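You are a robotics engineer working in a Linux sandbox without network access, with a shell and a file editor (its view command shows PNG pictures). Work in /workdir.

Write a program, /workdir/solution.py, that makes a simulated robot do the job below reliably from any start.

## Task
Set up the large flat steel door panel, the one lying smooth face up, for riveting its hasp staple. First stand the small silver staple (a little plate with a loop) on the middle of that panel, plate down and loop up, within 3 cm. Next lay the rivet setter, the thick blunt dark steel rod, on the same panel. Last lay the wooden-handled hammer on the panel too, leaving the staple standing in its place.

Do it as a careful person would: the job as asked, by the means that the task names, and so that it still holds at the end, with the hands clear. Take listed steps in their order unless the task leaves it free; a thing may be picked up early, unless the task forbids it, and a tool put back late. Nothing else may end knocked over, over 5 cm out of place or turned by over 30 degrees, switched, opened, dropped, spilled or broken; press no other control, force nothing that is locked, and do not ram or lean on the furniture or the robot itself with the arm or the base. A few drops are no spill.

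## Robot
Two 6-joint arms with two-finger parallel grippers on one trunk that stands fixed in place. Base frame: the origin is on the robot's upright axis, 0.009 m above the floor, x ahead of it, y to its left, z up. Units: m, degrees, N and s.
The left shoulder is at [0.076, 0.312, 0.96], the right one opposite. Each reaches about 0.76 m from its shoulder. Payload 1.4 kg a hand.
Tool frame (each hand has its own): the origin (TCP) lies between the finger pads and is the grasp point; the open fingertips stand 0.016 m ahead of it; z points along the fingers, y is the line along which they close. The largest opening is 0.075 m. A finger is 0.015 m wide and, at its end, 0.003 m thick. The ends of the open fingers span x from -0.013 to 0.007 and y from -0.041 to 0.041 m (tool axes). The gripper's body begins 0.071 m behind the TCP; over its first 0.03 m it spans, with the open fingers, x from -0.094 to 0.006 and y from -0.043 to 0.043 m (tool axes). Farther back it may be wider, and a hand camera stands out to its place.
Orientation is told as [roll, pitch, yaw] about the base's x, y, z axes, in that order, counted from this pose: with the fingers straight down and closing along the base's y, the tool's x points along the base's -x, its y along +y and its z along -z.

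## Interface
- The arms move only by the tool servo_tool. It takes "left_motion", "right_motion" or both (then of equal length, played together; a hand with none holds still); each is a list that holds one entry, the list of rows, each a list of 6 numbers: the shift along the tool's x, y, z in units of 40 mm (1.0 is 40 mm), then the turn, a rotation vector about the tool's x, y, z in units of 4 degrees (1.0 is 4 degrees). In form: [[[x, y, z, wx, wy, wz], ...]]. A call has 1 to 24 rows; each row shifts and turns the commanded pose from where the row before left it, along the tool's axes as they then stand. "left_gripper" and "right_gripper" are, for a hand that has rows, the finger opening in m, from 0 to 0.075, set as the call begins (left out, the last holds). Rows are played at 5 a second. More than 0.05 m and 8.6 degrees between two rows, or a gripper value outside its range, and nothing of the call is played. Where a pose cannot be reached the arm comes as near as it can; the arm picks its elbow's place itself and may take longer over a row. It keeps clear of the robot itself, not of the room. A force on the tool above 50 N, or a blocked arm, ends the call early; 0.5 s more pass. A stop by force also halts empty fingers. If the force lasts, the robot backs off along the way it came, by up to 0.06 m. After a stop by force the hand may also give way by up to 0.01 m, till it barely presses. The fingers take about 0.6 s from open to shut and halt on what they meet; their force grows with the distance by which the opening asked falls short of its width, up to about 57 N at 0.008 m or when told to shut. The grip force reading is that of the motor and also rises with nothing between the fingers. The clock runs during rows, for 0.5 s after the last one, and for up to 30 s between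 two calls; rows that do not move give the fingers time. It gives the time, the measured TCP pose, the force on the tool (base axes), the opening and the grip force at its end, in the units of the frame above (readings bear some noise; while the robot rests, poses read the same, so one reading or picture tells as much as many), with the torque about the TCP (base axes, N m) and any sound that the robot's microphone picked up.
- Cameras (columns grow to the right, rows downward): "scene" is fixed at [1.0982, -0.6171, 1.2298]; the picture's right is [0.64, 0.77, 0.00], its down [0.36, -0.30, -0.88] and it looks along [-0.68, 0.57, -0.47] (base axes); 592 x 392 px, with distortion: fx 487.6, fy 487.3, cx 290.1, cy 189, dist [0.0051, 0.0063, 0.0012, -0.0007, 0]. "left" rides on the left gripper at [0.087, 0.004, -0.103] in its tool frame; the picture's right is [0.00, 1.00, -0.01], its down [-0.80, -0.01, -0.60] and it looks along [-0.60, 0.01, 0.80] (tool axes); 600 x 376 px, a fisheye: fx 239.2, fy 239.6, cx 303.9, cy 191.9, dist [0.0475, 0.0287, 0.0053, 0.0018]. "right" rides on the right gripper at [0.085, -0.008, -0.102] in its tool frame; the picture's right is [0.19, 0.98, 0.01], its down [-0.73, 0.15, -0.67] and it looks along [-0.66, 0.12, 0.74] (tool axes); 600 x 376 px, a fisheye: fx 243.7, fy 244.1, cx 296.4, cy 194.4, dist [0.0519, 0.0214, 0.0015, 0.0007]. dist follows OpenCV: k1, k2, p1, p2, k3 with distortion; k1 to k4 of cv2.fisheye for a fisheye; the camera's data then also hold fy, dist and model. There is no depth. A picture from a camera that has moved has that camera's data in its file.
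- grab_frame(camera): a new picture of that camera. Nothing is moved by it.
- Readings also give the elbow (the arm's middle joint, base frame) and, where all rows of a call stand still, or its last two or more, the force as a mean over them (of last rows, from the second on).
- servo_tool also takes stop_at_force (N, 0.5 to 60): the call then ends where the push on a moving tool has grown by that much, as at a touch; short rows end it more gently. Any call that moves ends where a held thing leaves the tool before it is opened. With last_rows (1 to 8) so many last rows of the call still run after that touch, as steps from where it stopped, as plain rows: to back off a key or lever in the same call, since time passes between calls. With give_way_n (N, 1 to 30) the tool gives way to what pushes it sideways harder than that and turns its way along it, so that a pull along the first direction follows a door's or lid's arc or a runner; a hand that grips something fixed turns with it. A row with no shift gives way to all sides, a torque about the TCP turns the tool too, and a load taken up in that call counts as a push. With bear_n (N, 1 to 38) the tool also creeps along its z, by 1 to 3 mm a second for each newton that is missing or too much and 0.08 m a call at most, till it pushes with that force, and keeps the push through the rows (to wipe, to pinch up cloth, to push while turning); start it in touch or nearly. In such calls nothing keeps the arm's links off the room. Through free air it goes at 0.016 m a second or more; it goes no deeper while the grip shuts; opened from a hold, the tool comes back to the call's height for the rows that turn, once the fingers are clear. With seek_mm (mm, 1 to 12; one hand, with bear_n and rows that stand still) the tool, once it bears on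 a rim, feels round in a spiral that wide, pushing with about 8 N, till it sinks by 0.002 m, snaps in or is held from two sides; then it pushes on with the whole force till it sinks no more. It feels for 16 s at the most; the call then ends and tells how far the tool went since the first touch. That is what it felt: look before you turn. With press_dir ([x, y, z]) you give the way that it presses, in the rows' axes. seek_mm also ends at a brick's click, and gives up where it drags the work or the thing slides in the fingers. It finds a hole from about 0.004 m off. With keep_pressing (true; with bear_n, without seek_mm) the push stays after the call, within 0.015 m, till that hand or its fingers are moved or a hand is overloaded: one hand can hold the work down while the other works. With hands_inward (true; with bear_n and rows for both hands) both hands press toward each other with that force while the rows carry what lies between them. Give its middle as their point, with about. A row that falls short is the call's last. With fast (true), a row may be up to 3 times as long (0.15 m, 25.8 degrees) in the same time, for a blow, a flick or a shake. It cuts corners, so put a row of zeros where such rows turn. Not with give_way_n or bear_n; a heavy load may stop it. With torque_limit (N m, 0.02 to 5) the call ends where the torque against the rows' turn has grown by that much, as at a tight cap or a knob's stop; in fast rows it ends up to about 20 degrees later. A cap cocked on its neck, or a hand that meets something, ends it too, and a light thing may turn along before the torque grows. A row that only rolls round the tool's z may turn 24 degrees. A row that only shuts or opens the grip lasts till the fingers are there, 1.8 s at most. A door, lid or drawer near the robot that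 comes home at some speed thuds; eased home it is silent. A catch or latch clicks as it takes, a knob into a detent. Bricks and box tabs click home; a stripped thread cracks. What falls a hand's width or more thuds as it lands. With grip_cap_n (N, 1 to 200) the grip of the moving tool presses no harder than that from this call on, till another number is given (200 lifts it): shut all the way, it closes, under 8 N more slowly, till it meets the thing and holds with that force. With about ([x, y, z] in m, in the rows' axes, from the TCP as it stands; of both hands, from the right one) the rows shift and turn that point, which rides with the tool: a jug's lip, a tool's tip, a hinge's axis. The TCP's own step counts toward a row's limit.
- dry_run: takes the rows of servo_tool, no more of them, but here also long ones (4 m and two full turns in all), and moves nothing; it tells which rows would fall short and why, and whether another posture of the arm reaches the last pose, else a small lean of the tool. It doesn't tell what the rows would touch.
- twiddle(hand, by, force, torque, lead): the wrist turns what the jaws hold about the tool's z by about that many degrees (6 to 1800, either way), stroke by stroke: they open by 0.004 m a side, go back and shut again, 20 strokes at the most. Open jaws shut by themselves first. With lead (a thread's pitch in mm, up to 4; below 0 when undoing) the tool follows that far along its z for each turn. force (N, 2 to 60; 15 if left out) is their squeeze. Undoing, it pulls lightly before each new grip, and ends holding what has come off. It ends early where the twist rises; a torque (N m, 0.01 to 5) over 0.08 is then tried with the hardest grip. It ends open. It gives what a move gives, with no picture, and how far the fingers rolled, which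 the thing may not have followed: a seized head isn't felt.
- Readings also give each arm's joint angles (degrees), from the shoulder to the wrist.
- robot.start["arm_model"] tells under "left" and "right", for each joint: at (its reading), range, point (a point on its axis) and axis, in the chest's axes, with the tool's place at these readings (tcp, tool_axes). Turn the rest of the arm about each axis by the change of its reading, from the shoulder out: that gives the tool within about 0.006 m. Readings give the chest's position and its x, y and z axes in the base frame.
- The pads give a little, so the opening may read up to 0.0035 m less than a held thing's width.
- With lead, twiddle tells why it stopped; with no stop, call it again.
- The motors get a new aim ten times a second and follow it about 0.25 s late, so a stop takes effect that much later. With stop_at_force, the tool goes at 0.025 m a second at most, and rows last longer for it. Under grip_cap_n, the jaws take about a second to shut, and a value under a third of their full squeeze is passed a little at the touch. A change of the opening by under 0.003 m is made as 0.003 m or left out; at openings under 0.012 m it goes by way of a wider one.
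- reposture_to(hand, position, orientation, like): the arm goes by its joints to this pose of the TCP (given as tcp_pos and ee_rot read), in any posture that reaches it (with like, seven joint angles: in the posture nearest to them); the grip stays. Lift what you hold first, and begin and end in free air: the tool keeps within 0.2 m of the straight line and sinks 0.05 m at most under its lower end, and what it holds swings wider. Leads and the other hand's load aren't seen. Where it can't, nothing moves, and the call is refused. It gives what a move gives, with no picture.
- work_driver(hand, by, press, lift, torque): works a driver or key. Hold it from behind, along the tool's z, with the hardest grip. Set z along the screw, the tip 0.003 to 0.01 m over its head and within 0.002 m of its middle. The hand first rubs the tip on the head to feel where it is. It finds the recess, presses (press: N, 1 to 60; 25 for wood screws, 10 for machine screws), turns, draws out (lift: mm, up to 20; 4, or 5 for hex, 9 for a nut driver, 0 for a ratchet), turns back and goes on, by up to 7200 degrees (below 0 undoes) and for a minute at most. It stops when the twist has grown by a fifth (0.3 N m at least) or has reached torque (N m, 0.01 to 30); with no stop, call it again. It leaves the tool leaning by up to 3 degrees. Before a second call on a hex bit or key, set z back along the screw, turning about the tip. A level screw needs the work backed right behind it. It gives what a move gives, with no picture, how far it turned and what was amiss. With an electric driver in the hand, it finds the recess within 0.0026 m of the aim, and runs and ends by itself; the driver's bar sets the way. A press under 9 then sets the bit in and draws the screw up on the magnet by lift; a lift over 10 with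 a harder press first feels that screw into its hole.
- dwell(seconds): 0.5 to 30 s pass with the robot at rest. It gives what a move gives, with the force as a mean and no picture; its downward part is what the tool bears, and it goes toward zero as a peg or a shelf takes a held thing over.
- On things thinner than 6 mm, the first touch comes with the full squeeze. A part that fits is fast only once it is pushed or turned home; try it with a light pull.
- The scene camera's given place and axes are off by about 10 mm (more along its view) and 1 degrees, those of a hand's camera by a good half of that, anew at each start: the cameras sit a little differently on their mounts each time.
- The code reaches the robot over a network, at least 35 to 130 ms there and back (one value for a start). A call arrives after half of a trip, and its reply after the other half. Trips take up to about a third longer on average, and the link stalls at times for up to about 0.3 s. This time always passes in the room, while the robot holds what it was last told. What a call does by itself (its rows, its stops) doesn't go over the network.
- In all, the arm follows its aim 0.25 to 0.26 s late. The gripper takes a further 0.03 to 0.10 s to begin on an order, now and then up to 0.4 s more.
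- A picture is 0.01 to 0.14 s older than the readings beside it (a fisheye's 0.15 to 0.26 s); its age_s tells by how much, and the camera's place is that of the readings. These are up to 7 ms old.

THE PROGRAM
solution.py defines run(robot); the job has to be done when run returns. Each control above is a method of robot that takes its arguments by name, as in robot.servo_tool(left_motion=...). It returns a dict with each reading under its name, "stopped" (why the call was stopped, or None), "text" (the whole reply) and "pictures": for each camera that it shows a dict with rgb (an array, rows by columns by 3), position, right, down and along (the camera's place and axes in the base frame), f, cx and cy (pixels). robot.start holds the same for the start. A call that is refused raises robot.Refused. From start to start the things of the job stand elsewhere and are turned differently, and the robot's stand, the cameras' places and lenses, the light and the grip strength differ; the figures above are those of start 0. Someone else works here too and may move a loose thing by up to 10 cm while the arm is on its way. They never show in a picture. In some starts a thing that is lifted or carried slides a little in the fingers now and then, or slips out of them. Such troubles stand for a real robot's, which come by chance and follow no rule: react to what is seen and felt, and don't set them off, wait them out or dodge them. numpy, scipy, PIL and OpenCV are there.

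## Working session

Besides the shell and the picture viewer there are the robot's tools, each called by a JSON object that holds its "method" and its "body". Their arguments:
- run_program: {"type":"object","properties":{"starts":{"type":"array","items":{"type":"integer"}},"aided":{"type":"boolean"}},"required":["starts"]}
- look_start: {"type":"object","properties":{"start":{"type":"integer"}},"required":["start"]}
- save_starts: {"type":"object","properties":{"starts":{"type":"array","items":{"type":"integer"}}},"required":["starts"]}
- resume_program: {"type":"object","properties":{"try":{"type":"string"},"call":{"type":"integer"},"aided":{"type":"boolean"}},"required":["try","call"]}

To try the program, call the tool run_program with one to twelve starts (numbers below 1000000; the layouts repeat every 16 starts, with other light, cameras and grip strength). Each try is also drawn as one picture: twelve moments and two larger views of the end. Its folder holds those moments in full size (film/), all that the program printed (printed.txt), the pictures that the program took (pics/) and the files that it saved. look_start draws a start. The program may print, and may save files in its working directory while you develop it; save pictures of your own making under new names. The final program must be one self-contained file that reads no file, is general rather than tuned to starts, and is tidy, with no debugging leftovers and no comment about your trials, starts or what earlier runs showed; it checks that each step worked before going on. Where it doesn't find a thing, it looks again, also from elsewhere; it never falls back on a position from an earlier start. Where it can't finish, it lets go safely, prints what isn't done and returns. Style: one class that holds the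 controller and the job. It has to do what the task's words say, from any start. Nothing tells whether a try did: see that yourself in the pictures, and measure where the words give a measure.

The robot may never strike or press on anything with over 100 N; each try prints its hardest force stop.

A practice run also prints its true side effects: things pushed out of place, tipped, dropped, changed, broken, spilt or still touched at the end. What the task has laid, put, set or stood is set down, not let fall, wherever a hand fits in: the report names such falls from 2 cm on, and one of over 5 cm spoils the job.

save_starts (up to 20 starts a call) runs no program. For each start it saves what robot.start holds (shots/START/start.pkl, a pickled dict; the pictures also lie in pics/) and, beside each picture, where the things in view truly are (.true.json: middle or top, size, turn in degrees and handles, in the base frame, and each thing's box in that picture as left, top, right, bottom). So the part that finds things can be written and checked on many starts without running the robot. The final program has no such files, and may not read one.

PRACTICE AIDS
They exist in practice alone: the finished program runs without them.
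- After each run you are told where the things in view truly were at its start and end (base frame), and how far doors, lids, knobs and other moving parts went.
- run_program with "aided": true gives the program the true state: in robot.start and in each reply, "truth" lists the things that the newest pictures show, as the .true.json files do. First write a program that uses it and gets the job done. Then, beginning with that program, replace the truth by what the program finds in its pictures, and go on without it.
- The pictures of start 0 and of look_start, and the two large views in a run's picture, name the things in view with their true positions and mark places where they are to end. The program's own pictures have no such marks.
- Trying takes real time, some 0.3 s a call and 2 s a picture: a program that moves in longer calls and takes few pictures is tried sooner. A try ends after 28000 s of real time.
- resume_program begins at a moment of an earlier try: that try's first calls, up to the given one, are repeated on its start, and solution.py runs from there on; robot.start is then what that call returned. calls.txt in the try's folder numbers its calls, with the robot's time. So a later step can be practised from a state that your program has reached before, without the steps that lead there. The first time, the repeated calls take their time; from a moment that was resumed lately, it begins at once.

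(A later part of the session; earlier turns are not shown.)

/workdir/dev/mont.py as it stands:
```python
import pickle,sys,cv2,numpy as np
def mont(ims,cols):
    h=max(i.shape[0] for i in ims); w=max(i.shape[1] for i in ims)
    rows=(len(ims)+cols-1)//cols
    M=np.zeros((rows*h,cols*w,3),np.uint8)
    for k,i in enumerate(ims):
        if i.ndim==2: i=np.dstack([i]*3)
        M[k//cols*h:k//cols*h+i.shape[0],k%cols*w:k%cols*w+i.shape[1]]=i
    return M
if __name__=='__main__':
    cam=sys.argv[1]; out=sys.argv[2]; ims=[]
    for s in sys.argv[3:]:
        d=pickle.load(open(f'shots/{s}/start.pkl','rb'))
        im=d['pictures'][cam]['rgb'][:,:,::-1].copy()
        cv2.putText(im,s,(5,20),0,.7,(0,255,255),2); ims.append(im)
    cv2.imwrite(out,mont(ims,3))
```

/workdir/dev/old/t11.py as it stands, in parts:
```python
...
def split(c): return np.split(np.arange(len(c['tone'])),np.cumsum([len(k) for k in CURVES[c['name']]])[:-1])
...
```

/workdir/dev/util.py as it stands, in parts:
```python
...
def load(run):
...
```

```bash
cd /workdir/dev && cat arm.py job.py
```

```text
from vis3 import *

UPPER_ARM, FOREARM, WRIST_LINK, ELBOW_OFFSET = 0.264, 0.2522, 0.074, 13.8
STIFFNESS = np.array([80.0, 80.0, 80.0, 10.0, 10.0])
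UP = np.array([0.0, 0.0, 1.0])


def raised(pose, height):
    return pose + [0, 0, height, 0, 0, 0]


def displaced(pose, twist):
    """The pose shifted by twist[:3] and turned about its TCP by the rotation vector twist[3:]."""
    turn = Rotation.from_rotvec(twist[3:]) * Rotation.from_euler("xyz", pose[3:], degrees=True)
    return pose + np.r_[twist[:3], wrap(turn.as_euler("xyz", degrees=True) - pose[3:])]


def bearing(hand, point):
    reach = point[:2] - SHOULDER[hand][:2]
    return np.degrees(np.arctan2(reach[1], reach[0]))


def posture(hand, pose):
    """Closed-form arm posture: its joints' places and axes, and the degrees to spare before a limit."""
    axes = tool_axes(pose)
    wrist = pose[:3] + axes @ [-0.044, 0, -0.1663]
    out, side, _ = yaw_axes(bearing(hand, wrist)).T
    pitch = np.arctan2(axes[:, 2] @ out, axes[2, 2]) % (2 * np.pi)
    shoulder = SHOULDER[hand] + 0.02 * out
    cuff = wrist - WRIST_LINK * (np.sin(pitch) * out + np.cos(pitch) * UP)
    span = cuff - shoulder
    cosine = (span @ span - UPPER_ARM ** 2 - FOREARM ** 2) / (2 * UPPER_ARM * FOREARM)
    bend = np.arccos(np.clip(cosine, -1, 1))
    swing = np.arctan2(span @ out, span[2]) - np.arctan2(FOREARM * np.sin(bend), UPPER_ARM + FOREARM * np.cos(bend))
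    elbow = shoulder + UPPER_ARM * (np.sin(swing) * out + np.cos(swing) * UP)
    hinge = np.sin(pitch) * UP - np.cos(pitch) * out
    roll = np.degrees(np.arctan2(hinge @ axes[:, 1], -hinge @ axes[:, 0]))
    spare = min(88 + ELBOW_OFFSET - np.degrees(pitch - swing - bend), (116 - abs(roll)) / 2, (0.995 - cosine) * 70)
    return SimpleNamespace(spare=spare, joints=np.array([shoulder, elbow, cuff, wrist]), axes=np.array([side, side, side, hinge]))


def sag(hand, pose):
    """How the soft joints let the tool sink and tip for each newton that it bears."""
    arm = posture(hand, pose)
    levers = np.cross(arm.axes, pose[:3] - arm.joints)
    return -levers[:, 2] / STIFFNESS[1:] @ np.hstack([levers, arm.axes])


def within_reach(hand, pose, spare=0.5):
    """The pose, with the fingers leant outward as far as the arm needs to take it."""
    for _ in range(60):
        arm = posture(hand, pose)
        if arm.spare >= spare:
            break
        pose = displaced(pose, np.r_[0, 0, 0, -np.radians(0.7) * arm.axes[0]])
    return pose


def spheres(start, end, radius, count):
    return np.c_[np.linspace(start, end, count), np.full(count, radius)]


BULK = {
    "staple": np.vstack([np.c_[PLATE, np.full(4, 0.001)], [0, 0, 0.0125, 0.0075]]),
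    "setter": spheres((-0.029, 0, 0.0135), (0.029, 0, 0.0135), 0.0135, 6),
    "hammer": np.vstack([spheres((0, -0.033, 0.014), (0, 0.033, 0.014), 0.014, 6),
                         spheres((-0.02, 0, 0.014), (-0.242, 0, 0.009), 0.009, 20)]),
}
# Grip: opening, least and greatest width of a good hold, fingertips' height over the ground, weight in N.
GRIP = {"staple": SimpleNamespace(opening=0.026, widths=(0.0005, 0.008), height=0.006, weight=0.0),
        "setter": SimpleNamespace(opening=0.052, widths=(0.016, 0.036), height=0.004, weight=3.0),
        "hammer": SimpleNamespace(opening=0.052, widths=(0.013, 0.032), height=0.003, weight=3.8)}


def in_room(balls, origin, axes, scale=1.0):
    return np.c_[scale * balls[:, :3] @ axes.T + origin, scale * balls[:, 3]]


def hand_bulk(pose, opening, camera):
    balls = [[*camera, 0.012]]
    for back in (0.002, 0.012, 0.024, 0.038, 0.054, 0.072):
        radius = 0.0015 + 0.07 * back + 1.4 * back ** 2
        for side in (-1, 1):
            y = side * (opening / 2 + radius)
            balls += list(spheres((0.007 - radius, y, TIP - back), (radius - 0.003 - 0.6 * back - 9 * back ** 2, y, TIP - back), radius, 4))
    return in_room(np.array(balls), pose[:3], tool_axes(pose))


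def gap_between(first, second):
    if len(second) == 0:
        return 1.0
    return (np.linalg.norm(first[:, None, :3] - second[:, :3], axis=2) - first[:, 3:] - second[:, 3]).min()


def gap_to_panel(panel, balls):
    beyond = np.c_[np.abs(on_panel_axes(panel, balls[:, :3])) - (PANEL_HALF + [0.006, 0]) * panel[4], balls[:, 2] - panel[2]]
    return (np.linalg.norm(np.maximum(beyond, 0), axis=1) + np.minimum(beyond.max(axis=1), 0) - balls[:, 3]).min()


def tip_drop(lean):
    """How far the lowest corner of the fingertips lies under the TCP."""
    lean = np.radians(lean)
    return TIP * np.cos(lean) + max(0.006 * np.sin(lean), -0.003 * np.sin(lean))


def panel_middle(panel):
    return panel[:3] + yaw_axes(panel[3]) @ [-0.001, 0.004, 0]
from arm import *

CARRY_GAP = 0.013


class Unfinished(Exception):
    """A step of the job that could not be done."""


class RivetingSetUp:
    def __init__(self, robot):
        self.robot = robot
        self.state = robot.start
        self.aim = {hand: self.reading(hand) for hand in HANDS}
        self.load = dict.fromkeys(HANDS, 0.0)
        self.mount = {hand: np.zeros(3) for hand in HANDS}
        self.belief = new_belief(np.array([0.55, 0.0, 0.8, 90.0, 1.0]))
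        self.things = {}

    @property
    def panel(self):
        return self.belief[0][:5]

    @property
    def bench(self):
        return self.panel[2] - PANEL_THICK * self.panel[4]

    def reading(self, hand):
        return np.r_[self.state[f"{hand}_tcp_pos"], self.state[f"{hand}_ee_rot"]]

    def opening(self, hand):
        return self.state[f"{hand}_gripper_width"]

    def pose(self, hand):
        reading = self.reading(hand)
        return displaced(reading, error_basis(hand, reading) @ self.belief[0])

    def as_read(self, hand, pose):
        return displaced(pose, -error_basis(hand, pose) @ self.belief[0])

    def reaches(self, hand, pose, spare=2.0):
        return posture(hand, self.as_read(hand, pose)).spare >= spare

    def camera_body(self, hand):
        picture, start = self.robot.start["pictures"][hand], self.robot.start
        axes = tool_axes(np.r_[0, 0, 0, start[f"{hand}_ee_rot"]])
        return axes.T @ (picture["position"] - 0.011 * np.array(picture["along"]) - start[f"{hand}_tcp_pos"]) - self.mount[hand]

    # Moving

    def play(self, aims, speed=0.15, rest=1, grip=None):
        """Take the commanded poses straight to the aims. False if the robot ended the move early."""
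        count = int(np.ceil(max(max(np.linalg.norm((aim - self.aim[hand])[:3]) * 5 / speed,
                                    np.linalg.norm((aim - self.aim[hand])[3:]) / 5) for hand, aim in aims.items())))
        shares = np.r_[np.arange(1, count + 1) / max(count, 1), np.ones(rest)]
        paths = {hand: [self.aim[hand]] + [within_reach(hand, self.aim[hand] + s * (aim - self.aim[hand])) for s in shares]
                 for hand, aim in aims.items()}
        for first in range(0, len(shares), 24):
            call = {}
            for hand, path in paths.items():
                part = path[first:first + 25]
                call[f"{hand}_motion"] = [[motion_row(a, b) for a, b in zip(part, part[1:])]]
                if grip is not None:
                    call[f"{hand}_gripper"] = float(grip)
                self.aim[hand] = part[-1]
            self.state = self.robot.servo_tool(**call)
            if self.state["stopped"] or "out of reach" in self.state["text"]:
                print("!!", self.state["stopped"], [l for l in self.state["text"].split("\n") if "reach" in l])  # DEV
                self.aim.update({hand: self.reading(hand) for hand in aims})
                return False
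        return True

    def aim_for(self, hand, pose):
        reading = self.as_read(hand, pose)
        return displaced(reading, -self.load[hand] * sag(hand, reading))

    def move(self, hand, pose, **how):
        return self.play({hand: self.aim_for(hand, pose)}, **how)

    def settle(self, hand, pose, within=0.002):
        """Work against the joints' friction until the tool is at the pose. False if something is in the way."""
        for _ in range(5):
            miss = pose - self.pose(hand)
            if np.abs(miss[:3]).max() < within:
                return True
            aim = self.aim[hand] + miss
            if np.linalg.norm((aim - self.aim_for(hand, pose))[:3]) > 0.022 or not self.play({hand: aim}, speed=0.04):
                break
        return np.abs((pose - self.pose(hand))[:3]).max() < within + 0.003

    def travel(self, hand, pose, grip=None):
        """Move an empty hand, high enough to pass over everything."""
        here, safe = self.pose(hand), self.bench + 0.105
        if np.linalg.norm((pose - here)[:2]) > 0.03 or abs(pose[5] - here[5]) > 15:
            for way in (here, pose):
                if way[2] < safe - 0.01:
                    self.move(hand, raised(way, safe - way[2]), rest=0)
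        self.move(hand, pose, rest=2, grip=grip)

    def park(self, hand):
        pose = make_pose(SHOULDER[hand] * [1, 1.4, 1] + [0.22, 0, 0.05], 6)
        if np.linalg.norm((pose - self.pose(hand))[:3]) > 0.03:
            self.travel(hand, pose)

    # Seeing

    def picture(self, hand):
        return self.robot.grab_frame(camera=hand)["pictures"][hand]

    def view_of(self, hand, picture):
        view = make_view(picture, self.reading(hand), self.opening(hand), self.mount[hand])
        view.hand = hand
        return view

    def look(self, hand):
        """A new picture, placed in the room by the panel's edges."""
        mean, cov = self.belief
        drift = np.zeros(len(mean))
        drift[[0, 1, 3]] = 0.002, 0.002, 0.4
        self.belief, view, gain = register((mean, cov + np.diag(drift ** 2)), self.view_of(hand, self.picture(hand)))
        return view

    def viewpoint(self, hand, target, height, heading=None):
        """The steepest pose from which the camera has the target in the open part of its picture."""
        heading = bearing(hand, target) if heading is None else heading
        for lean in range(0, 50, 2):
            pose = make_pose((0, 0, 0), lean, heading)
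            back = height * np.tan(np.radians(lean + 18))
            pose[:3] = np.r_[target[:2], self.bench + height] - back * unit(heading) - tool_axes(pose) @ self.camera_body(hand)
            pose[0] = max(pose[0], 0.27)
            if self.reaches(hand, pose):
                break
        return pose

    def find_panel(self):
        self.play({hand: raised(self.aim[hand], max(0.97 - self.aim[hand][2], 0)) for hand in HANDS})
        views = []
        for x, y, lean, grip in ((0.32, 0.14, 15, 0.075), (0.44, 0.15, 23, 0.0)):
            self.play({"left": make_pose((x, y, 1.05), lean), "right": make_pose((x, -y, 1.05), lean)}, rest=3, grip=grip)
            for hand in HANDS:
                picture = self.picture(hand)
                if grip:
                    fit = find_mount(picture, self.reading(hand), self.opening(hand))
                    self.mount[hand] = fit.params
                    print("mount", hand, fit.params, fit.match)  # DEV
                views.append(self.view_of(hand, picture))
        trials = [register_all(guess, views[i:] + views[:i]) for i in range(len(views)) for guess in panel_guesses(views[i], 2)]
        print("panel", [round(t[0]) for t in trials])  # DEV
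        _, self.belief, self.overview = register_all(max(trials, key=lambda t: t[0])[1][0][:5], views)

    def survey(self, ahead=0.0, aside=0.39):
        height = min(0.34, 1.14 - self.bench)
        targets = {hand: self.panel[:3] + [ahead - 0.03, side * aside, 0] for hand, side in zip(HANDS, (1, -1))}
        self.play({hand: self.aim_for(hand, self.viewpoint(hand, targets[hand], height, 0)) for hand in HANDS}, rest=2, grip=0.0)
        return [self.look(hand) for hand in HANDS]

    # Planning

    def bulk(self, thing):
        return in_room(BULK[thing.name], thing.origin, thing.axes, self.panel[4])

    def obstacles(self, name):
        return np.vstack([np.zeros((0, 4))] + [self.bulk(t) for other, t in self.things.items() if other != name])

    def hand_gap(self, hand, pose, opening, thing):
        """Least room round the open hand as it takes or leaves the thing."""
        balls = hand_bulk(pose, opening, self.camera_body(hand))
        camera = balls[:1]
        beside = balls if panel_margin(self.panel, pose[:3]) < 0 else camera
        return min(gap_between(balls, self.obstacles(thing.name)), gap_to_panel(self.panel, beside),
                   gap_between(camera, self.bulk(thing)), camera[0, 2] - camera[0, 3] - self.bench)

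    def grasp_pose(self, thing, lean, heading):
        point = thing.origin + thing.axes @ [-0.042 * self.panel[4] * (thing.name == "hammer"), 0, 0]
        height = GRIP[thing.name].height + tip_drop(lean)
        middle = 0.0135 * self.panel[4]
        back = (height - middle) * np.tan(np.radians(lean)) + 0.002 / np.cos(np.radians(lean))
        return make_pose(point + height * UP - back * unit(heading), lean, heading)

    def grasps(self, thing):
        """Every feasible way to take the thing, each with its cost."""
        yaw = thing.yaw + 90 * (thing.name == "staple")
        for hand in HANDS:
            toward = bearing(hand, thing.origin)
            for heading in (toward + wrap(yaw - toward), toward + wrap(yaw + 180 - toward)):
                for lean in range(8, 53, 3):
                    pose = self.grasp_pose(thing, lean, heading)
                    lifted = raised(pose, self.panel[2] + CARRY_GAP - thing.origin[2])
                    if self.reaches(hand, pose) and self.reaches(hand, lifted):
                        gap = self.hand_gap(hand, pose, GRIP[thing.name].opening, thing)
                        cost = lean / 30 + (abs(heading - toward) / 90) ** 2 + 300 * max(0.012 - gap, 0)
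                        yield SimpleNamespace(hand=hand, pose=pose, lean=lean, heading=heading, cost=cost, gap=gap)

    def staple_spots(self, thing, grasp):
        """The nearest that this grasp can stand the staple to the middle."""
        middle = panel_middle(self.panel)
        heading = bearing(grasp.hand, middle)
        for short in (0, 0.004, 0.008, 0.012, 0.016, 0.02, 0.025, 0.04, 0.06, 0.09):
            spot = make_thing("staple", middle - short * unit(heading), thing.yaw + heading - grasp.heading)
            for extra in (0, 5, 10, 15, 20):
                pose = self.release_pose(thing, grasp, spot, extra)
                if self.reaches(grasp.hand, raised(pose, CARRY_GAP), 1.5) and self.hand_gap(grasp.hand, pose, 0.02, spot) > 0.003:
                    yield 200 * short + extra / 15, spot, pose
                    return

    def release_pose(self, thing, grasp, spot, extra=0.0):
        heading = grasp.heading + spot.yaw - thing.yaw
        tip = turn_axes(-np.radians(extra) * unit(heading + 90))
        offset = tip @ yaw_axes(spot.yaw - thing.yaw) @ (grasp.pose[:3] - thing.origin)
        return make_pose(spot.origin + offset + 0.011 * np.sin(np.radians(extra)) * UP, grasp.lean + extra, heading)

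    def tool_spots(self, thing):
        """Places where the tool lies wholly on the panel and well clear of the rest, best first."""
        spots, others, axes = [], self.obstacles(thing.name), yaw_axes(self.panel[3])
        for u in np.arange(-0.2, 0.21, 0.02):
            for v in np.arange(-0.12, 0.121, 0.01):
                origin = self.panel[:3] + self.panel[4] * axes @ [u, v, 0]
                for yaw in thing.yaw + wrap(self.panel[3] - thing.yaw, 15) + np.arange(-90, 91, 15):
                    spot = make_thing(thing.name, origin, yaw)
                    balls = self.bulk(spot)
                    inside = (panel_margin(self.panel, balls[:, :3]) - balls[:, 3]).min()
                    if inside > 0.004:
                        gap = gap_between(balls, others)
                        cost = (4 * np.linalg.norm(origin - thing.origin) + abs(yaw - thing.yaw) / 90 + 60 * max(0.07 - gap, 0)
                                + 40 * max(0.02 - inside, 0) + 30 * max(0.075 - panel_margin(self.panel, origin), 0))
                        if gap > 0.025:
                            spots.append((cost, spot))
        return sorted(spots, key=lambda s: s[0])

    def carry_height(self, thing, grasp, release):
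        """How far to raise the grasp so that the thing and the hand pass over the panel and whatever is on the way."""
        held = np.vstack([self.bulk(thing), hand_bulk(grasp.pose, 0.025, self.camera_body(grasp.hand))])
        rise = self.panel[2] + CARRY_GAP - (held[:, 2] - held[:, 3]).min()
        others = self.obstacles(thing.name)
        held[:, :3] -= grasp.pose[:3]
        for share in np.linspace(0, 1, 25):
            step = share * (release - grasp.pose)
            balls = in_room(held, grasp.pose[:3] + step[:3] * [1, 1, 0], yaw_axes(step[5]))
            near = np.linalg.norm(balls[:, None, :2] - others[:, :2], axis=2) < balls[:, 3:] + others[:, 3] + 0.015
            need = others[:, 2] + others[:, 3] + CARRY_GAP - (balls[:, 2:3] - balls[:, 3:])
            rise = max([rise, *need[near]])
        return rise

    def plan(self, thing):
        best = SimpleNamespace(cost=np.inf)
        grasps = sorted(self.grasps(thing), key=lambda g: g.cost)
        spots = [] if thing.name == "staple" else self.tool_spots(thing)[:250]
        for grasp in grasps:
            options = self.staple_spots(thing, grasp) if thing.name == "staple" else (
                (cost, spot, self.release_pose(thing, grasp, spot)) for cost, spot in spots)
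            for cost, spot, release in options:
                cost += grasp.cost
                if cost >= best.cost:
                    break
                if not self.reaches(grasp.hand, raised(release, CARRY_GAP), 1.5):
                    continue
                rise = self.carry_height(thing, grasp, release)
                cost += 60 * max(thing.origin[2] + rise - self.panel[2] - CARRY_GAP, 0)
                cost += 150 * max(0.012 - self.hand_gap(grasp.hand, release, GRIP[thing.name].opening, spot), 0)
                if cost < best.cost:
                    best = SimpleNamespace(cost=cost, hand=grasp.hand, grasp=grasp, spot=spot, release=release, rise=rise)
        if best.cost == np.inf:
            raise Unfinished(f"no hand can bring the {thing.name} to the panel")
        return best

    # Handling

    def holds(self, hand, name):
        least, most = GRIP[name].widths
        return least < self.opening(hand) < most

    def take(self, thing, plan):
        hand, grasp, grip = plan.hand, plan.grasp, GRIP[thing.name]
        hover = raised(grasp.pose, max(plan.rise, 0.035))
        self.travel(hand, hover, grip.opening)
        seen = self.recheck(thing, self.look(hand))
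        if seen is None:
            return False
        grasp.pose = self.grasp_pose(seen, grasp.lean, grasp.heading + wrap(seen.yaw - thing.yaw, 180))
        self.move(hand, raised(grasp.pose, 0.028), speed=0.06)
        self.settle(hand, raised(grasp.pose, 0.028), 0.004)
        self.play({hand: self.aim[hand] + grasp.pose - self.pose(hand)}, speed=0.04)
        self.note("down", hand, grasp.pose)  # DEV
        if not self.settle(hand, grasp.pose):
            self.note("blocked", hand, grasp.pose)  # DEV
            return False
        self.note("settled", hand, grasp.pose)  # DEV
        self.play({hand: self.reading(hand)}, rest=4, grip=0.0)
        self.note("shut", hand, grasp.pose)  # DEV
        return self.holds(hand, thing.name)

    def bear(self, hand, name, pose, speed):
        """Move the held thing and learn its weight from how the arm sags. False if it is lost."""
        if not self.move(hand, pose, speed=speed) and self.state["stopped"]:
            return False
        self.load[hand] += float(np.clip((self.pose(hand)[2] - pose[2]) / sag(hand, pose)[2], -2, 2)) * 0.8
        self.note("bear", hand, pose)  # DEV
        return self.holds(hand, name)

    def carry(self, thing, plan):
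        hand = plan.hand
        lifted = raised(plan.grasp.pose, plan.rise)
        self.load[hand] = GRIP[thing.name].weight * self.panel[4] ** 3
        for _ in range(4):
            if not self.bear(hand, thing.name, lifted, 0.06):
                return False
            if self.pose(hand)[2] > lifted[2] - 0.003:
                break
        over = raised(plan.release, thing.origin[2] + plan.rise - plan.spot.origin[2])
        legs = int(np.linalg.norm((over - lifted)[:3]) / 0.07) + 1
        return all(self.bear(hand, thing.name, lifted + (over - lifted) * (leg + 1) / legs, 0.1) for leg in range(legs))

    def touch_down(self, hand, pose):
        """Lower the hand in short steps until what it holds rests on something."""
        self.move(hand, raised(pose, 0.004), speed=0.04)
        self.note("near", hand, pose)  # DEV
        trim = (pose - self.pose(hand)) * [1, 1, 0, 1, 1, 1] * 0.7
        self.load[hand] = 0.0
        self.play({hand: self.aim_for(hand, pose) + trim}, speed=0.03)
        for _ in range(14):
            before = self.reading(hand)[2]
            self.play({hand: raised(self.aim[hand], -0.003)}, speed=0.03)
            self.note("step", hand, pose)  # DEV
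            if before - self.reading(hand)[2] < 0.0009 and before - self.aim[hand][2] > 0.007:
                break
        self.play({hand: raised(self.reading(hand), -0.001)}, speed=0.04)

    def let_go(self, hand):
        self.load[hand] = 0.0
        width = self.opening(hand)
        for extra in (0.006, 0.024):
            self.play({hand: self.aim[hand]}, rest=2, grip=min(max(width + extra, 0.013), 0.075))
        self.move(hand, raised(self.pose(hand), 0.045), speed=0.06)


def make_thing(name, origin, yaw):
    return SimpleNamespace(name=name, origin=np.asarray(origin, float), yaw=yaw, axes=yaw_axes(yaw))


def motion_row(start, end):
    axes = tool_axes(start)
    turn = Rotation.from_matrix(axes.T @ tool_axes(end)).as_rotvec(degrees=True)
    return np.r_[axes.T @ (end - start)[:3] / 0.04, turn / 4].tolist()
```

```bash
cd /workdir/dev && cat shuffle.py util.py
```

```text
from job import *
import pickle, time
NAMES={'staple':'hasp staple','setter':'rivet snap','hammer':'ball-pein hammer'}
class Shuffle(RivetingSetUp):
    def __init__(s,robot):
        super().__init__(robot); s.log=[]; s.truth={t['name']:t for t in robot.start['truth']}; s.tag='P'; s.target=None
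    def picture(s,hand):
        r=s.robot.grab_frame(camera=hand); s.truth.update({t['name']:t for t in r['truth']})
        s.log.append(dict(tag=s.tag,cam=hand,pic=dict(r['pictures'][hand]),truth=dict(s.truth),seen={t['name']:t.get('box') for t in r['truth']},state={k:v for k,v in s.state.items() if k not in('pictures','truth','text')}))
        return r['pictures'][hand]
    def look(s,hand):
        v=super().look(hand); s.log[-1]['placed']=(v.place,v.axes,s.panel.copy()); s.log[-1]['mount']=s.mount[hand]; return v
    def note(s,tag,hand,pose):
        print('  ',tag,'off',np.round((s.pose(hand)-pose)*[1e3,1e3,1e3,1,1,1],1),'lag',np.round((s.reading(hand)-s.aim[hand])[:3]*1e3,1),'w',s.opening(hand),'load %.1f'%s.load[hand])
    def true(s,n):
        t=s.truth[NAMES[n]]; c=np.array(t['centre']); yaw=t['yaw']+80*(n=='setter')
        if n=='hammer': c=c+.119*s.panel[4]*unit(yaw)
        c[2]=surface_height(s.panel,c); return make_thing(n,c,yaw)
    def recheck(s,thing,view):
        t=s.true(thing.name); return t if np.linalg.norm(t.origin-thing.origin)<.015 else None
    def close(s,n,p,height=.21):
        hand=min(HANDS,key=lambda h:np.linalg.norm(p-SHOULDER[h])); s.park([h for h in HANDS if h!=hand][0])
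        s.travel(hand,s.viewpoint(hand,p,height+p[2]-s.bench),0.075); s.tag=n[:2]+'_view'; s.look(hand)
        s.things={m:s.true(m) for m in NAMES}; t=s.truth[NAMES[n]]; print(' truth',n,t['centre'],t['yaw'],t['tilt'],'panel',s.truth['steel cabinet door panel']['centre'],np.round(s.panel,3)); return s.things[n]
    def staple_spots(s,thing,grasp):
        if s.target is None: yield from super().staple_spots(thing,grasp)
        else:
            for c,sp in s.target: yield c,sp,s.release_pose(thing,grasp,sp)
    def tool_spots(s,thing): return s.target or super().tool_spots(thing)
    def bring(s,n):
        for attempt in range(4):
            thing=s.close(n,s.true(n).origin); t=time.time(); p=s.plan(thing); s.park([h for h in HANDS if h!=p.hand][0])
            print(n,p.hand,'cost %.1f gap %.3f rise %.3f'%(p.cost,p.grasp.gap,p.rise),np.round(p.grasp.pose,3),np.round(p.release,3),'spot',np.round(p.spot.origin,3),round(p.spot.yaw),'%.1fs'%(time.time()-t))
            s.tag=n[:2]+'_hover'
            if s.take(thing,p) and s.carry(thing,p):
                s.tag=n[:2]+'_over'; s.picture(p.hand); t=s.truth[NAMES[n]]; print('   held',t['centre'],t['yaw'],t['tilt'],'foot over panel %.3f'%(t['foot_top_z'][0]-s.panel[2]))
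                s.touch_down(p.hand,p.release); s.let_go(p.hand); s.close(n,p.spot.origin); return
            print('FAILED'); here=s.pose(p.hand)[:3]; s.let_go(p.hand); here[2]=surface_height(s.panel,here); s.close(n,here,.26)
    def run(s,rounds):
        s.find_panel(); s.tag='S'; s.survey()
        for n in NAMES: s.bring(n)
        rng=np.random.default_rng(int(s.robot.start['pictures']['left']['f']*10))
        for r in range(rounds):
            for n in ('hammer','setter','staple'):
                s.target=[]; th=s.true(n)
                while len(s.target)<25:
                    o=np.array([s.panel[0]+rng.uniform(-.08,.07),s.panel[1]+rng.uniform(.2,.44)*(-1 if n=='hammer' else 1),s.bench]); sp=make_thing(n,o,th.yaw+rng.uniform(-85,85))
                    if gap_to_panel(s.panel,s.bulk(sp))>.015 and gap_between(s.bulk(sp),s.obstacles(n))>.02 and (s.bulk(sp)[:,1]-s.panel[1]).min()>-.5: s.target.append((len(s.target)*.3,sp))
                try: s.bring(n)
                except Unfinished as e: print(e)
            for h in HANDS: s.park(h)
            s.tag='S'; s.survey()
        for h in HANDS: s.park(h)
def run(robot):
    np.set_printoptions(suppress=True,linewidth=200,precision=4)
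    j=Shuffle(robot)
    try: j.run(ROUNDS)
    finally: pickle.dump(j.log,open('log.pkl','wb')); print(' '*3100)
ROUNDS=2
import pickle,glob,time,sys,os
from mont import mont
from vis3 import *
np.set_printoptions(precision=3,suppress=True,linewidth=170)
RUNS=sorted(os.path.basename(os.path.dirname(f)) for f in glob.glob('/workdir/runs/00[45]_*/log.pkl'))
def lpose(l): h=l['cam']; s=l['state']; return np.r_[s[h+'_tcp_pos'],s[h+'_ee_rot']]
def load(run):
    L=[l for l in pickle.load(open(f'/workdir/runs/{run}/log.pkl','rb')) if l['cam']!='scene']
    fn=f'/workdir/runs/{run}/mount.pkl'
    if not os.path.exists(fn):
        M={}
        for h in HANDS:
            F=[find_mount(l['pic'],lpose(l),l['state'][h+'_gripper_width']) for l in L if l['cam']==h and l['state'][h+'_gripper_width']>.055]
            M[h]=np.median([f.params for f in F],0); print(run,h,M[h]*1e3,np.std([f.params for f in F if f.match>.7],0)*1e3)
        pickle.dump(M,open(fn,'wb'))
    M=pickle.load(open(fn,'rb'))
    for l in L: l['mount']=M[l['cam']]
    return L
def lview(l):
    h=l['cam']; s=l['state']
    v=make_view(l['pic'],np.r_[s[h+'_tcp_pos'],s[h+'_ee_rot']],s[h+'_gripper_width'],l['mount']); v.hand=h; return v
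def tpanel(l):
    P=l['truth']['steel cabinet door panel']; return np.array([*P['centre'][:2],P['foot_top_z'][1],P['yaw'],P['size'][0]/.491])
def bgr(v,mask=False):
    im=v.rgb[:,:,::-1].astype(np.uint8).copy()
    if mask: cv2.drawContours(im,cv2.findContours((v.free>.5).astype(np.uint8),cv2.RETR_LIST,1)[0],-1,(255,0,255),1)
    return im
def dots(im,px,col=(0,0,255),r=1):
    for p in px:
        if np.all(np.abs(p)<5000): cv2.circle(im,tuple(np.round(p).astype(int).tolist()),r,col,-1)
def label(im,t): cv2.putText(im,t,(4,14),0,.5,(0,255,255),1); return im
def tthing(l,name):
    k=tpanel(l)[4]
    if name=='staple': t=l['truth']['hasp staple']; return np.r_[t['centre'][:2],t['yaw']]
    if name=='setter': t=l['truth']['rivet snap']; return np.r_[t['centre'][:2],t['yaw']+80]
    t=l['truth']['ball-pein hammer']; return np.r_[t['centre'][:2]+.119*k*unit(t['yaw'])[:2],t['yaw']]
def placed(run):
    L=load(run); P=pickle.load(open('/workdir/dev/placed.pkl','rb'))[run]; V=[]
    for l,p in zip(L,P):
        v=None
        if p: v=lview(l); v.place,v.axes,v.panel=p
        V.append(v)
    return L,V
def data(pat='*'):
    for f in sorted(glob.glob(f'/workdir/dev/data/{pat}.pkl')): yield from pickle.load(open(f,'rb'))
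def dview(d):
    v=make_view(d['pic'],d['pose'],d['opening'],d['mount']); v.hand=d['hand']
    if d['placed']: v.place,v.axes,v.panel=d['placed']
    return v
def outline(v,th,P,n=9): return np.vstack([silhouette(c*P[4],th.axes,v.place-th.origin)[0] for p in PARTS[th.name][:n] for c in p[0]])+th.origin
```

View /workdir/start0/pics/000_scene.png

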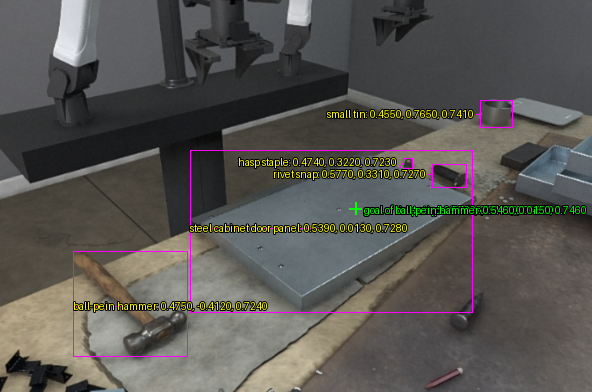

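```bash
cd /workdir && ls runs runs/007_start22 && head -c 5000 runs/007_start22/printed.txt && cat dev/showlog.py dev/mont.py dev/mkdata.py
```

```text
runs:
003_start0
004_start0
004_start6
005_start17
005_start18
005_start19
005_start20
005_start21
005_start23
005_start24
005_start25
005_start26
005_start27
006_start19
007_start1
007_start10
007_start12
007_start13
007_start14
007_start15
007_start2
007_start22
007_start38
007_start8

runs/007_start22:
calls.txt
film
film.png
log.pkl
pics
printed.txt
solution.py
mount left [-0.0017  0.0024  0.0077] 0.8127353571357795
mount right [ 0.0044 -0.0047 -0.0021] 0.8460721557352889
panel [0, 334, 0, 0, 0, 278, 0, 0, 55, 343, 0, 343, 0, 345, 0, 0]
 truth staple [0.492, 0.263, 0.837] 174.0 0 panel [0.652, -0.042, 0.843] [  0.656  -0.043   0.862 -85.751   1.144]
staple left cost 3.0 gap 0.012 rise 0.045 [  0.491   0.255   0.852   0.    -41.     84.   ] [  0.649  -0.036   0.884   0.    -51.    -29.695] spot [ 0.66  -0.042  0.862] 60 0.3s
   down off [ 0.5 -0.5  0.5 -0.7  0.   0.4] lag [ 0.8 -1.2  7.3] w 0.0266 load 0.0
   settled off [ 0.5 -0.5  0.5 -0.7  0.   0.4] lag [ 0.8 -1.2  7.3] w 0.0266 load 0.0
   shut off [-0.1  0.1  0.6 -0.6 -0.1  0.4] lag [-0.6  0.5  0.1] w 0.0011 load 0.0
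   bear off [ 0.6  0.8 -7.   0.9 -0.3 -0.5] lag [-0.3  1.  -7. ] w 0.0011 load 1.6
   bear off [ 1.6  1.  -2.7  0.4 -0.3 -0.1] lag [-1.  -0.2 -8. ] w 0.0011 load 2.3
   bear off [ 5.2  2.5  2.7 -0.6 -0.7  0.7] lag [ 0.   1.7 -6.5] w 0.0011 load 1.7
   bear off [ 6.4  3.3  5.2 -0.9 -1.2  1.2] lag [ 1.   3.8 -3.9] w 0.0011 load 0.9
   bear off [ 2.4  4.2  9.4 -0.8 -1.   1.5] lag [-1.1  5.2  3. ] w 0.0011 load -0.2
   bear off [-0.9  2.5  3.5 -0.  -0.   0.1] lag [-0.2  2.3  5.2] w 0.0011 load -0.5
   bear off [-2.9 -0.   1.8 -0.   0.1  0. ] lag [-0.9 -1.   7.2] w 0.0011 load -0.6
   held [0.668, -0.031, 0.876] 60.0 10 foot over panel 0.001
   near off [-0.7 -0.8 11.5 -0.  -0.3  0.1] lag [ 1.9 -2.1 14.5] w 0.0011 load -0.6
   step off [ 1.3 -1.4 11.4 -0.  -0.7  0.1] lag [ 0.9 -1.8 14.5] w 0.0011 load 0.0
 truth staple [0.675, -0.034, 0.871] 60.0 0 panel [0.652, -0.042, 0.843] [  0.655  -0.041   0.862 -85.874   1.144]
 truth setter [0.665, 0.319, 0.841] -85.0 87 panel [0.652, -0.042, 0.843] [  0.655  -0.046   0.863 -85.871   1.143]
setter left cost 1.9 gap 0.055 rise 0.045 [  0.659   0.319   0.852   0.    -32.     -5.   ] [  0.636   0.137   0.884   0.    -32.    -10.871] spot [0.641 0.136 0.863] -11 0.4s
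   down off [-0.3 -0.1 -2.8 -0.3  0.3  0.1] lag [-0.9 -1.1 -5.2] w 0.0518 load 0.0
   settled off [-0.7 -0.4 -1.6 -0.2  0.1  0.1] lag [ -1.8  -1.7 -10.1] w 0.0518 load 0.0
   shut off [-1.7 -1.6 -2.5 -0.4  0.4  0.3] lag [-1.  -1.2 -1. ] w 0.0261 load 0.0
   bear off [ 3.9  0.5  8.4  0.1 -1.6 -0. ] lag [-11.8  -0.  -21.5] w 0.0261 load 3.4
   bear off [ -1.6   2.2 -11.1  -0.3   1.2   0.1] lag [-13.8   2.7 -33.9] w 0.0261 load 4.8
   bear off [ 0.9  1.6 -6.8 -0.2  0.1 -0. ] lag [-16.2   4.2 -38.9] w 0.0261 load 5.6
   bear off [ 8.6 -0.6 18.3 -0.6 -2.9  0.1] lag [-10.7   4.6 -19.6] w 0.0261 load 4.0
   held [0.65, 0.14, 0.903] -81.0 83 foot over panel 0.011
   near off [ 2.9  0.9  9.  -0.2 -0.8  0.2] lag [-11.5   4.5 -22.3] w 0.0261 load 4.0
   step off [-1.4  0.4  1.3 -0.2  0.4  0. ] lag [0.6 0.8 4.7] w 0.0259 load 0.0
   step off [-1.5  0.7  0.9 -0.2  0.4  0. ] lag [0.5 1.1 7.3] w 0.0259 load 0.0
 truth setter [0.642, 0.143, 0.875] -90.0 87 panel [0.652, -0.042, 0.843] [  0.657  -0.048   0.864 -85.748   1.141]
 truth hammer [0.598, -0.436, 0.839] 11.0 2 panel [0.652, -0.042, 0.843] [  0.656  -0.049   0.864 -85.871   1.142]
hammer right cost 9.8 gap 0.001 rise 0.045 [  0.678  -0.42    0.851   0.    -44.     11.   ] [  0.575  -0.232   0.882   0.    -44.    -70.871] spot [ 0.593 -0.283  0.864] -71 0.4s
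   down off [-0.6 -0.5  4.7 -0.  -0.4  0.1] lag [-0.8  2.  -5.9] w 0.0517 load 0.0
   settled off [-0.4  0.6 -1.7  0.2  0.2  0. ] lag [0.2 1.5 7.4] w 0.0517 load 0.0
   shut off [ 0.1  1.1 -1.5  0.2  0.3 -0. ] lag [0.5 0.5 0.2] w 0.0227 load 0.0
   bear off [ 3.  -1.9 -0.4 -0.5 -0.2  0.2] lag [-19.5   2.6 -47. ] w 0.0227 load 5.7
   bear off [ -0.4  -2.4 -13.2  -0.4   1.5   0.6] lag [-25.6   1.3 -58.8] w 0.0227 load 7.0
   bear off [ 9.1 -1.6 -1.7  0.7 -1.  -0.1] lag [-18.8   2.  -51.2] w 0.0227 load 7.2
   bear off [ 6.2 -0.8 14.5  2.9 -1.  -1.6] lag [-14.8   3.7 -27. ] w 0.0227 load 5.6
   bear off [ 2.6  0.7  4.8  1.4  0.8 -0.9] lag [ -5.5   6.3 -21.5] w 0.0227 load 4.8
   held [0.554, -0.154, 0.889] -72.0 1 foot over panel 0.006
   near off [ 2.6  0.3  3.8  0.4 -0.  -0.2] lag [ -4.8   4.9 -22.5] w 0.0227 load 4.8
   step off [ 1.9  0.1  2.2  1.1  0.1 -0.6] lag [3.6 0.8 5.2] w 0.0227 load 0.0
   step off [ 1.9  0.   2.1  1.2 -0.  -0.6] lag [3.6 0.7 8.1] w 0.0227 load 0.0
 truth hammer [0.553, -0.155, 0.872] -72.0 2 panel [0.652, -0.042, 0.843] [  0.653  -0.044   0.864 -85.672   1.14 ]
 truth hammer [0.553, -0.155, 0.872] -72.0 2 panel [0.652, -0.042, 0.843] [  0.652  -0.044   0.864 -85.629   1.14 ]
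no hand can bring the hammer to the panel
 truth setter [0.642, 0.143, 0.875] -90.0 87 panel [0.652, -0.042, 0.843] [  0.654  -0.046   0.864 -85.682   1.138]
setter left cost 1.4 gap 0.063 rise 0.013 [  0.636   0.144   0.885   0.    -32.    -10.   ] [  0.624   0.367   0.852   0.    -32.     55.084] spot [0.628 0.371 0.832] 55 0.0s
   down off [-1.2 -1.8 -2.8  0.1  0.4  0. ] lag [-1.2 -1.7  6.4] w 0.052 load 0.0
   settled off [ 0.3 -0.2 -1.8  0.   0.  -0. ] lag [-0.2 -3.2 -5.4] w 0.052 load 0.0
   shut off [-1import pickle,cv2,sys,re
sys.path.insert(0,'dev')
from mont import mont
ims=[]
for run in sys.argv[2:]:
  for i,l in enumerate(pickle.load(open(f'runs/{run}/log.pkl','rb'))):
    if not re.search(sys.argv[1],l['tag']+':'+l['cam']): continue
    im=l['pic']['rgb'][:376,:,::-1].copy(); cv2.putText(im,f"{run} {i} {l['tag']}",(5,20),0,.6,(0,255,255),1); ims.append(im)
cv2.imwrite('dev/a.png',mont(ims,3))
import pickle,sys,cv2,numpy as np
def mont(ims,cols):
    h=max(i.shape[0] for i in ims); w=max(i.shape[1] for i in ims)
    rows=(len(ims)+cols-1)//cols
    M=np.zeros((rows*h,cols*w,3),np.uint8)
    for k,i in enumerate(ims):
        if i.ndim==2: i=np.dstack([i]*3)
        M[k//cols*h:k//cols*h+i.shape[0],k%cols*w:k%cols*w+i.shape[1]]=i
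    return M
if __name__=='__main__':
    cam=sys.argv[1]; out=sys.argv[2]; ims=[]
    for s in sys.argv[3:]:
        d=pickle.load(open(f'shots/{s}/start.pkl','rb'))
        im=d['pictures'][cam]['rgb'][:,:,::-1].copy()
        cv2.putText(im,s,(5,20),0,.7,(0,255,255),2); ims.append(im)
    cv2.imwrite(out,mont(ims,3))
# builds data/<run>.pkl : list of dict(pic,pose,opening,mount,hand,place,axes,panel,tag,things{name:(x,y,yaw,tilt,seen)})
from util import *
NAMES={'staple':'hasp staple','setter':'rivet snap','hammer':'ball-pein hammer'}
os.makedirs('data',exist_ok=True)
for f in sorted(glob.glob('/workdir/runs/*/log.pkl'))[int(sys.argv[1])::2]:
    run=f.split('/')[-2]
    if os.path.exists(f'data/{run}.pkl') or run<'004': continue
    if run<'006':
        L=load(run); P=pickle.load(open('placed.pkl','rb'))[run]
    else:
        L=pickle.load(open(f,'rb')); M={l['cam']:l['mount'] for l in L if 'mount' in l}
        for l in L: l['mount']=M[l['cam']]
        _,b,V=register_all(L[5]['placed'][2],[lview(l) for l in L[:4]])
        P=[(v.place,v.axes,b[0][:5]) for v in V]+[l.get('placed') for l in L[4:]]
    out=[]
    for i,(l,p) in enumerate(zip(L,P)):
        d=dict(run=run,i=i,pic=l['pic'],pose=lpose(l),opening=l['state'][l['cam']+'_gripper_width'],mount=l['mount'],hand=l['cam'],tag=l['tag'],placed=p,tpanel=tpanel(l),things={})
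        for n,N in NAMES.items():
            if N in l['truth']:
                t=tthing(l,n); d['things'][n]=dict(pose=t,tilt=l['truth'][N].get('tilt'),z=l['truth'][N]['centre'][2],seen=N in l['seen'])
        out.append(d)
    pickle.dump(out,open(f'data/{run}.pkl','wb'))
```

```bash
cd /workdir && cat > dev/t16.py <<'E'
import re,glob
for f in sorted(glob.glob('runs/00[67]_*/printed.txt')):
    out=[];cur=None
    for l in open(f):
        m=re.match(r'(staple|setter|hammer) (left|right) cost',l)
        if m: cur=dict(n=m[1][:2],w=[],x='');out.append(cur)
        m=re.match(r'\s+(shut|bear) .* w ([\d.e-]+) load',l)
        if m: cur['w'].append(float(m[2])*1e3)
        m=re.match(r'\s+held .*\] \S+ (\S+) foot over panel (\S+)',l)
        if m: cur['x']+='t%s f%d'%(m[1],round(float(m[2])*1e3))
        if 'left the tool' in l: cur['x']+='SLIP'
    print(f.split('/')[1],' | '.join('%s %.1f%+.1f %s'%(c['n'],c['w'][0],c['w'][-1]-c['w'][0],c['x']) for c in out if c['w']))
E
python3 dev/t16.py
```

```text
006_start19 st 1.4+0.0 t1 f14 | se 24.5-0.4 t84 f3 | ha 21.0+0.0 t1 f15 | ha 20.6+0.0 t5 f11 | se 24.5+0.0 t87 f6 | st 1.4+0.0 t1 f18 | ha 20.6+0.0 t1 f5 | se 24.5+0.0 SLIP | se 24.5+0.0 t86 f7 | st 1.4+0.0 t1 f14
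007_start1 st 1.6+0.0 t1 f15 | se 23.8+0.0 t86 f13 | ha 19.9+0.0 t1 f11 | ha 20.3+0.0 t2 f8 | se 23.8+0.0 t87 f7 | st 1.6+0.0 t0 f15 | ha 20.3+0.0 t6 f-3 | se 23.8+0.0 t86 f1 | st 1.2+0.0 t2 f26
007_start10 st 1.6+0.0 t1 f8 | se 26.5+0.0 t87 f1 | ha 22.9+0.0 t2 f5 | ha 23.1+0.0 t2 f6 | se 26.8+0.0 t86 f9 | st 1.6+0.0 t1 f2 | ha 22.6+0.0 t2 f17 | se 26.5+0.0 t87 f13 | st 1.3+0.0 t2 f19
007_start12 st 1.4+0.0 t2 f15 | se 24.1+0.0 t86 f7 | ha 20.7+0.0 SLIP | ha 20.7+0.0 t5 f13 | ha 20.7+0.0 SLIP | ha 19.7+0.0 t14 f11 | se 24.1+0.0 t86 f16 | st 1.4+0.0 t3 f28 | ha 20.7+0.0 t2 f6 | se 24.1+0.0 t85 f-1 | st 1.0+0.0 t0 f7
007_start13 st 1.1+0.0 t1 f9 | se 23.5+0.0 t85 f9 | ha 20.5+0.0 t2 f12 | ha 20.2-0.1 t2 f8 | se 23.6+0.0 t87 f5 | st 1.1+0.0 t1 f15 | ha 20.2+0.0 t5 f-3 | se 23.6+0.0 t87 f0 | st 1.2+0.0 t1 f10
007_start14 st 1.3+0.0 t1 f14 | se 23.4+0.0 t86 f9 | ha 20.0+0.0 t0 f18 | ha 20.0+0.0 t2 f10 | se 23.4+0.0 t87 f-7 | st 1.3+0.0 t1 f20 | ha 20.0+0.0 t1 f9 | se 23.9+0.0 t87 f3 | st 1.3+0.0 t1 f16
007_start15 st 1.4+0.0 t1 f10 | se 25.8+0.0 t81 f7 | ha 22.4+0.0 SLIP | ha 22.4+0.0 t3 f5 | ha 22.4+0.0 t3 f8 | se 25.8-3.4 t104 f-33SLIP | st 1.4+0.0 t2 f14 | ha 22.4+0.0 t5 f-1 | se 26.5+0.0 t84 f10 | st 1.4+0.0 t2 f-7
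007_start2 st 1.2+0.0 t1 f16 | se 24.0+0.0 t85 f17 | ha 20.8+0.0 t0 f21 | ha 20.8+0.0 t1 f12 | se 24.0+0.0 t84 f11 | st 1.2+0.0 t0 f16 | ha 20.4+0.0 SLIP | ha 20.8+0.0 t2 f8 | se 24.0+0.0 t87 f18 | st 1.2+0.0 t2 f23
007_start22 st 1.1+0.0 t10 f1 | se 26.1+0.0 t83 f11 | ha 22.7+0.0 t1 f6 | se 26.3+0.0 t87 f2 | se 26.1+0.0 t86 f-8
007_start38 st 1.4+0.0 t9 f-2 | se 26.0+0.0 t85 f-2 | ha 22.4+0.0 t2 f-44 | se 26.4-0.2 t87 f-15 | st 1.6+0.0 t2 f12 | se 26.4+0.0 t85 f2 | st 1.6+0.0 t1 f-1
007_start8 st 1.4+0.0 t1 f11 | se 26.9+0.0 t84 f15 | ha 23.1+0.0 t2 f-40 | ha 23.5+0.0 t2 f7 | se 27.2-0.3 t86 f1 | st 1.7+0.0 t0 f18 | ha 23.1+0.0 t2 f3 | se 27.2+0.0 t87 f11 | st 1.4+0.0 t2 f21
```

```bash
cd /workdir && grep -vE "^   (bear|step|down|settled|near)" runs/007_start38/printed.txt | cut -c1-220 | head -24; echo; grep -vE "^   (bear|step|down|settled|near)" runs/007_start8/printed.txt | cut -c1-220 | sed -n 12,22p; python3 - <<'E'
import pickle
L=pickle.load(open('/workdir/runs/007_start38/log.pkl','rb'))
for k,t in L[5]['truth'].items(): print(k,{a:b for a,b in t.items() if a not in('box','name')})
E
```

```text
mount left [-0.0038  0.0034  0.0021] 0.7977896946056733
mount right [ 0.0055 -0.001   0.0056] 0.7917418138250315
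panel [0, 0, 153, 298, 0, 0, 0, 0, 71, 349, 0, 0, 0, 349, 0, 0]
 truth staple [0.492, 0.263, 0.837] 174.0 0 panel [0.652, -0.042, 0.843] [  0.654  -0.043   0.861 -85.861   1.136]
staple left cost 3.0 gap 0.039 rise 0.045 [  0.493   0.271   0.852   0.    -38.    -96.   ] [  0.648  -0.036   0.884   0.    -48.    -29.748] spot [ 0.658 -0.042  0.861] 240 0.2s
   shut off [-0.9  1.   0.1 -0.3  0.   0.2] lag [-0.9  0.8  0.4] w 0.0014 load 0.0
   held [0.66, -0.023, 0.872] -120.0 9 foot over panel -0.002
 truth staple [0.666, -0.027, 0.871] -120.0 0 panel [0.652, -0.042, 0.843] [  0.653  -0.041   0.862 -86.222   1.136]
 truth setter [0.665, 0.319, 0.841] -86.0 87 panel [0.652, -0.042, 0.843] [  0.653  -0.047   0.862 -86.152   1.135]
setter left cost 1.9 gap 0.054 rise 0.045 [  0.659   0.32    0.851   0.    -32.     -6.   ] [  0.647   0.136   0.883   0.    -32.    -11.152] spot [0.652 0.135 0.862] -11 0.4s
   shut off [-0.7 -1.1  1.7 -0.1 -0.3 -0. ] lag [-1.1 -1.  -0.2] w 0.026 load 0.0
   held [0.652, 0.14, 0.889] -87.0 85 foot over panel -0.002
 truth setter [0.651, 0.141, 0.875] -90.0 87 panel [0.652, -0.043, 0.843] [  0.651  -0.05    0.863 -86.005   1.135]
 truth hammer [0.598, -0.436, 0.839] 11.0 2 panel [0.652, -0.043, 0.843] [  0.651  -0.048   0.863 -86.141   1.133]
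hammer right cost 4.9 gap 0.014 rise 0.045 [  0.678  -0.42    0.85    0.    -44.     11.   ] [  0.57   -0.229   0.882   0.    -44.    -71.141] spot [ 0.587 -0.279  0.863] -71 0.4s
   shut off [-0.8 -1.7 -0.2 -0.4  0.   0.1] lag [-0.7 -1.1  0.3] w 0.0224 load 0.0
   held [0.598, -0.436, 0.839] 11.0 2 foot over panel -0.044
 truth hammer [0.598, -0.436, 0.839] 11.0 2 panel [0.652, -0.043, 0.843] [  0.651  -0.044   0.863 -85.566   1.133]
 truth hammer [0.55, -0.154, 0.872] -73.0 2 panel [0.652, -0.042, 0.843] [  0.651  -0.046   0.863 -85.903   1.133]
no hand can bring the hammer to the panel
 truth setter [0.651, 0.141, 0.875] -90.0 87 panel [0.652, -0.042, 0.843] [  0.65   -0.048   0.863 -85.835   1.133]
setter left cost 1.2 gap 0.046 rise 0.013 [  0.645   0.142   0.884   0.    -35.    -10.   ] [  0.619   0.38    0.852   0.    -35.    -11.713] spot [0.625 0.379 0.831] -12 0.0s
   shut off [-2.2 -1.2 -2.3  0.   0.6 -0.3] lag [-1.8  0.  -3.7] w 0.0264 load 0.0
   held [0.651, 0.141, 0.875] -90.0 87 foot over panel -0.015

 truth staple [0.492, -0.083, 0.898] 49.0 0 panel [0.486, -0.08, 0.869] [  0.483  -0.077   0.885 -98.717   1.175]
 truth setter [0.597, 0.267, 0.867] -97.0 87 panel [0.486, -0.08, 0.869] [  0.48   -0.08    0.885 -98.776   1.173]
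setter left cost 1.6 gap 0.045 rise 0.046 [  0.593   0.268   0.873   0.    -23.    -17.   ] [  0.551   0.1     0.906   0.    -23.    -23.776] spot [0.555 0.099 0.885] -24 0.4s
   shut off [-0.1  0.3  0.   0.1 -0.1 -0.1] lag [-0.7  0.4 -0.3] w 0.0269 load 0.0
   held [0.559, 0.095, 0.928] -96.0 84 foot over panel 0.015
 truth setter [0.555, 0.098, 0.902] -103.0 87 panel [0.486, -0.08, 0.869] [  0.484  -0.08    0.885 -98.936   1.172]
 truth hammer [0.391, -0.533, 0.865] 12.0 2 panel [0.486, -0.08, 0.869] [  0.484  -0.08    0.885 -98.936   1.172]
hammer right cost 2.1 gap 0.084 rise 0.046 [ 0.477 -0.515  0.872  0.    -8.    12.   ] [ 0.526 -0.208  0.905  0.    -8.    21.064] spot [ 0.574 -0.189  0.885] 21 0.4s
   shut off [ 0.3 -0.9  1.2 -0.4  0.1 -0. ] lag [ 0.4 -0.6  0.6] w 0.0231 load 0.0
   held [0.391, -0.533, 0.865] 12.0 2 foot over panel -0.040
 truth hammer [0.391, -0.533, 0.865] 12.0 2 panel [0.486, -0.08, 0.869] [  0.486  -0.081   0.885 -98.388   1.176]
hasp staple {'centre': [0.492, 0.263, 0.837], 'size': [0.031, 0.023, 0.022], 'yaw': 174.0, 'tilt': 0, 'foot_top_z': [0.826, 0.848]}
steel cabinet door panel {'centre': [0.652, -0.042, 0.843], 'size': [0.555, 0.332, 0.034], 'yaw': -85.0, 'tilt': 0, 'foot_top_z': [0.826, 0.86]}
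rivet snap {'centre': [0.665, 0.319, 0.841], 'size': [0.038, 0.036, 0.092], 'yaw': -86.0, 'tilt': 87, 'foot_top_z': [0.815, 0.867]}
ball-pein hammer {'centre': [0.598, -0.436, 0.839], 'size': [0.301, 0.104, 0.031], 'yaw': 11.0, 'tilt': 2, 'foot_top_z': [0.819, 0.858]}
punched disc {'centre': [0.763, 0.354, 0.826], 'size': [0.01, 0.01, 0.001], 'yaw': -16.0, 'tilt': 0, 'foot_top_z': [0.826, 0.827]}
old punched disc {'centre': [0.764, 0.312, 0.826], 'size': [0.01, 0.01, 0.001], 'yaw': -43.0, 'tilt': 0, 'foot_top_z': [0.826, 0.827]}
tape measure {'centre': [0.526, 0.275, 0.638], 'size': [0.076, 0.033, 0.065], 'yaw': -85.0, 'tilt': 0, 'foot_top_z': [0.605, 0.67]}
```

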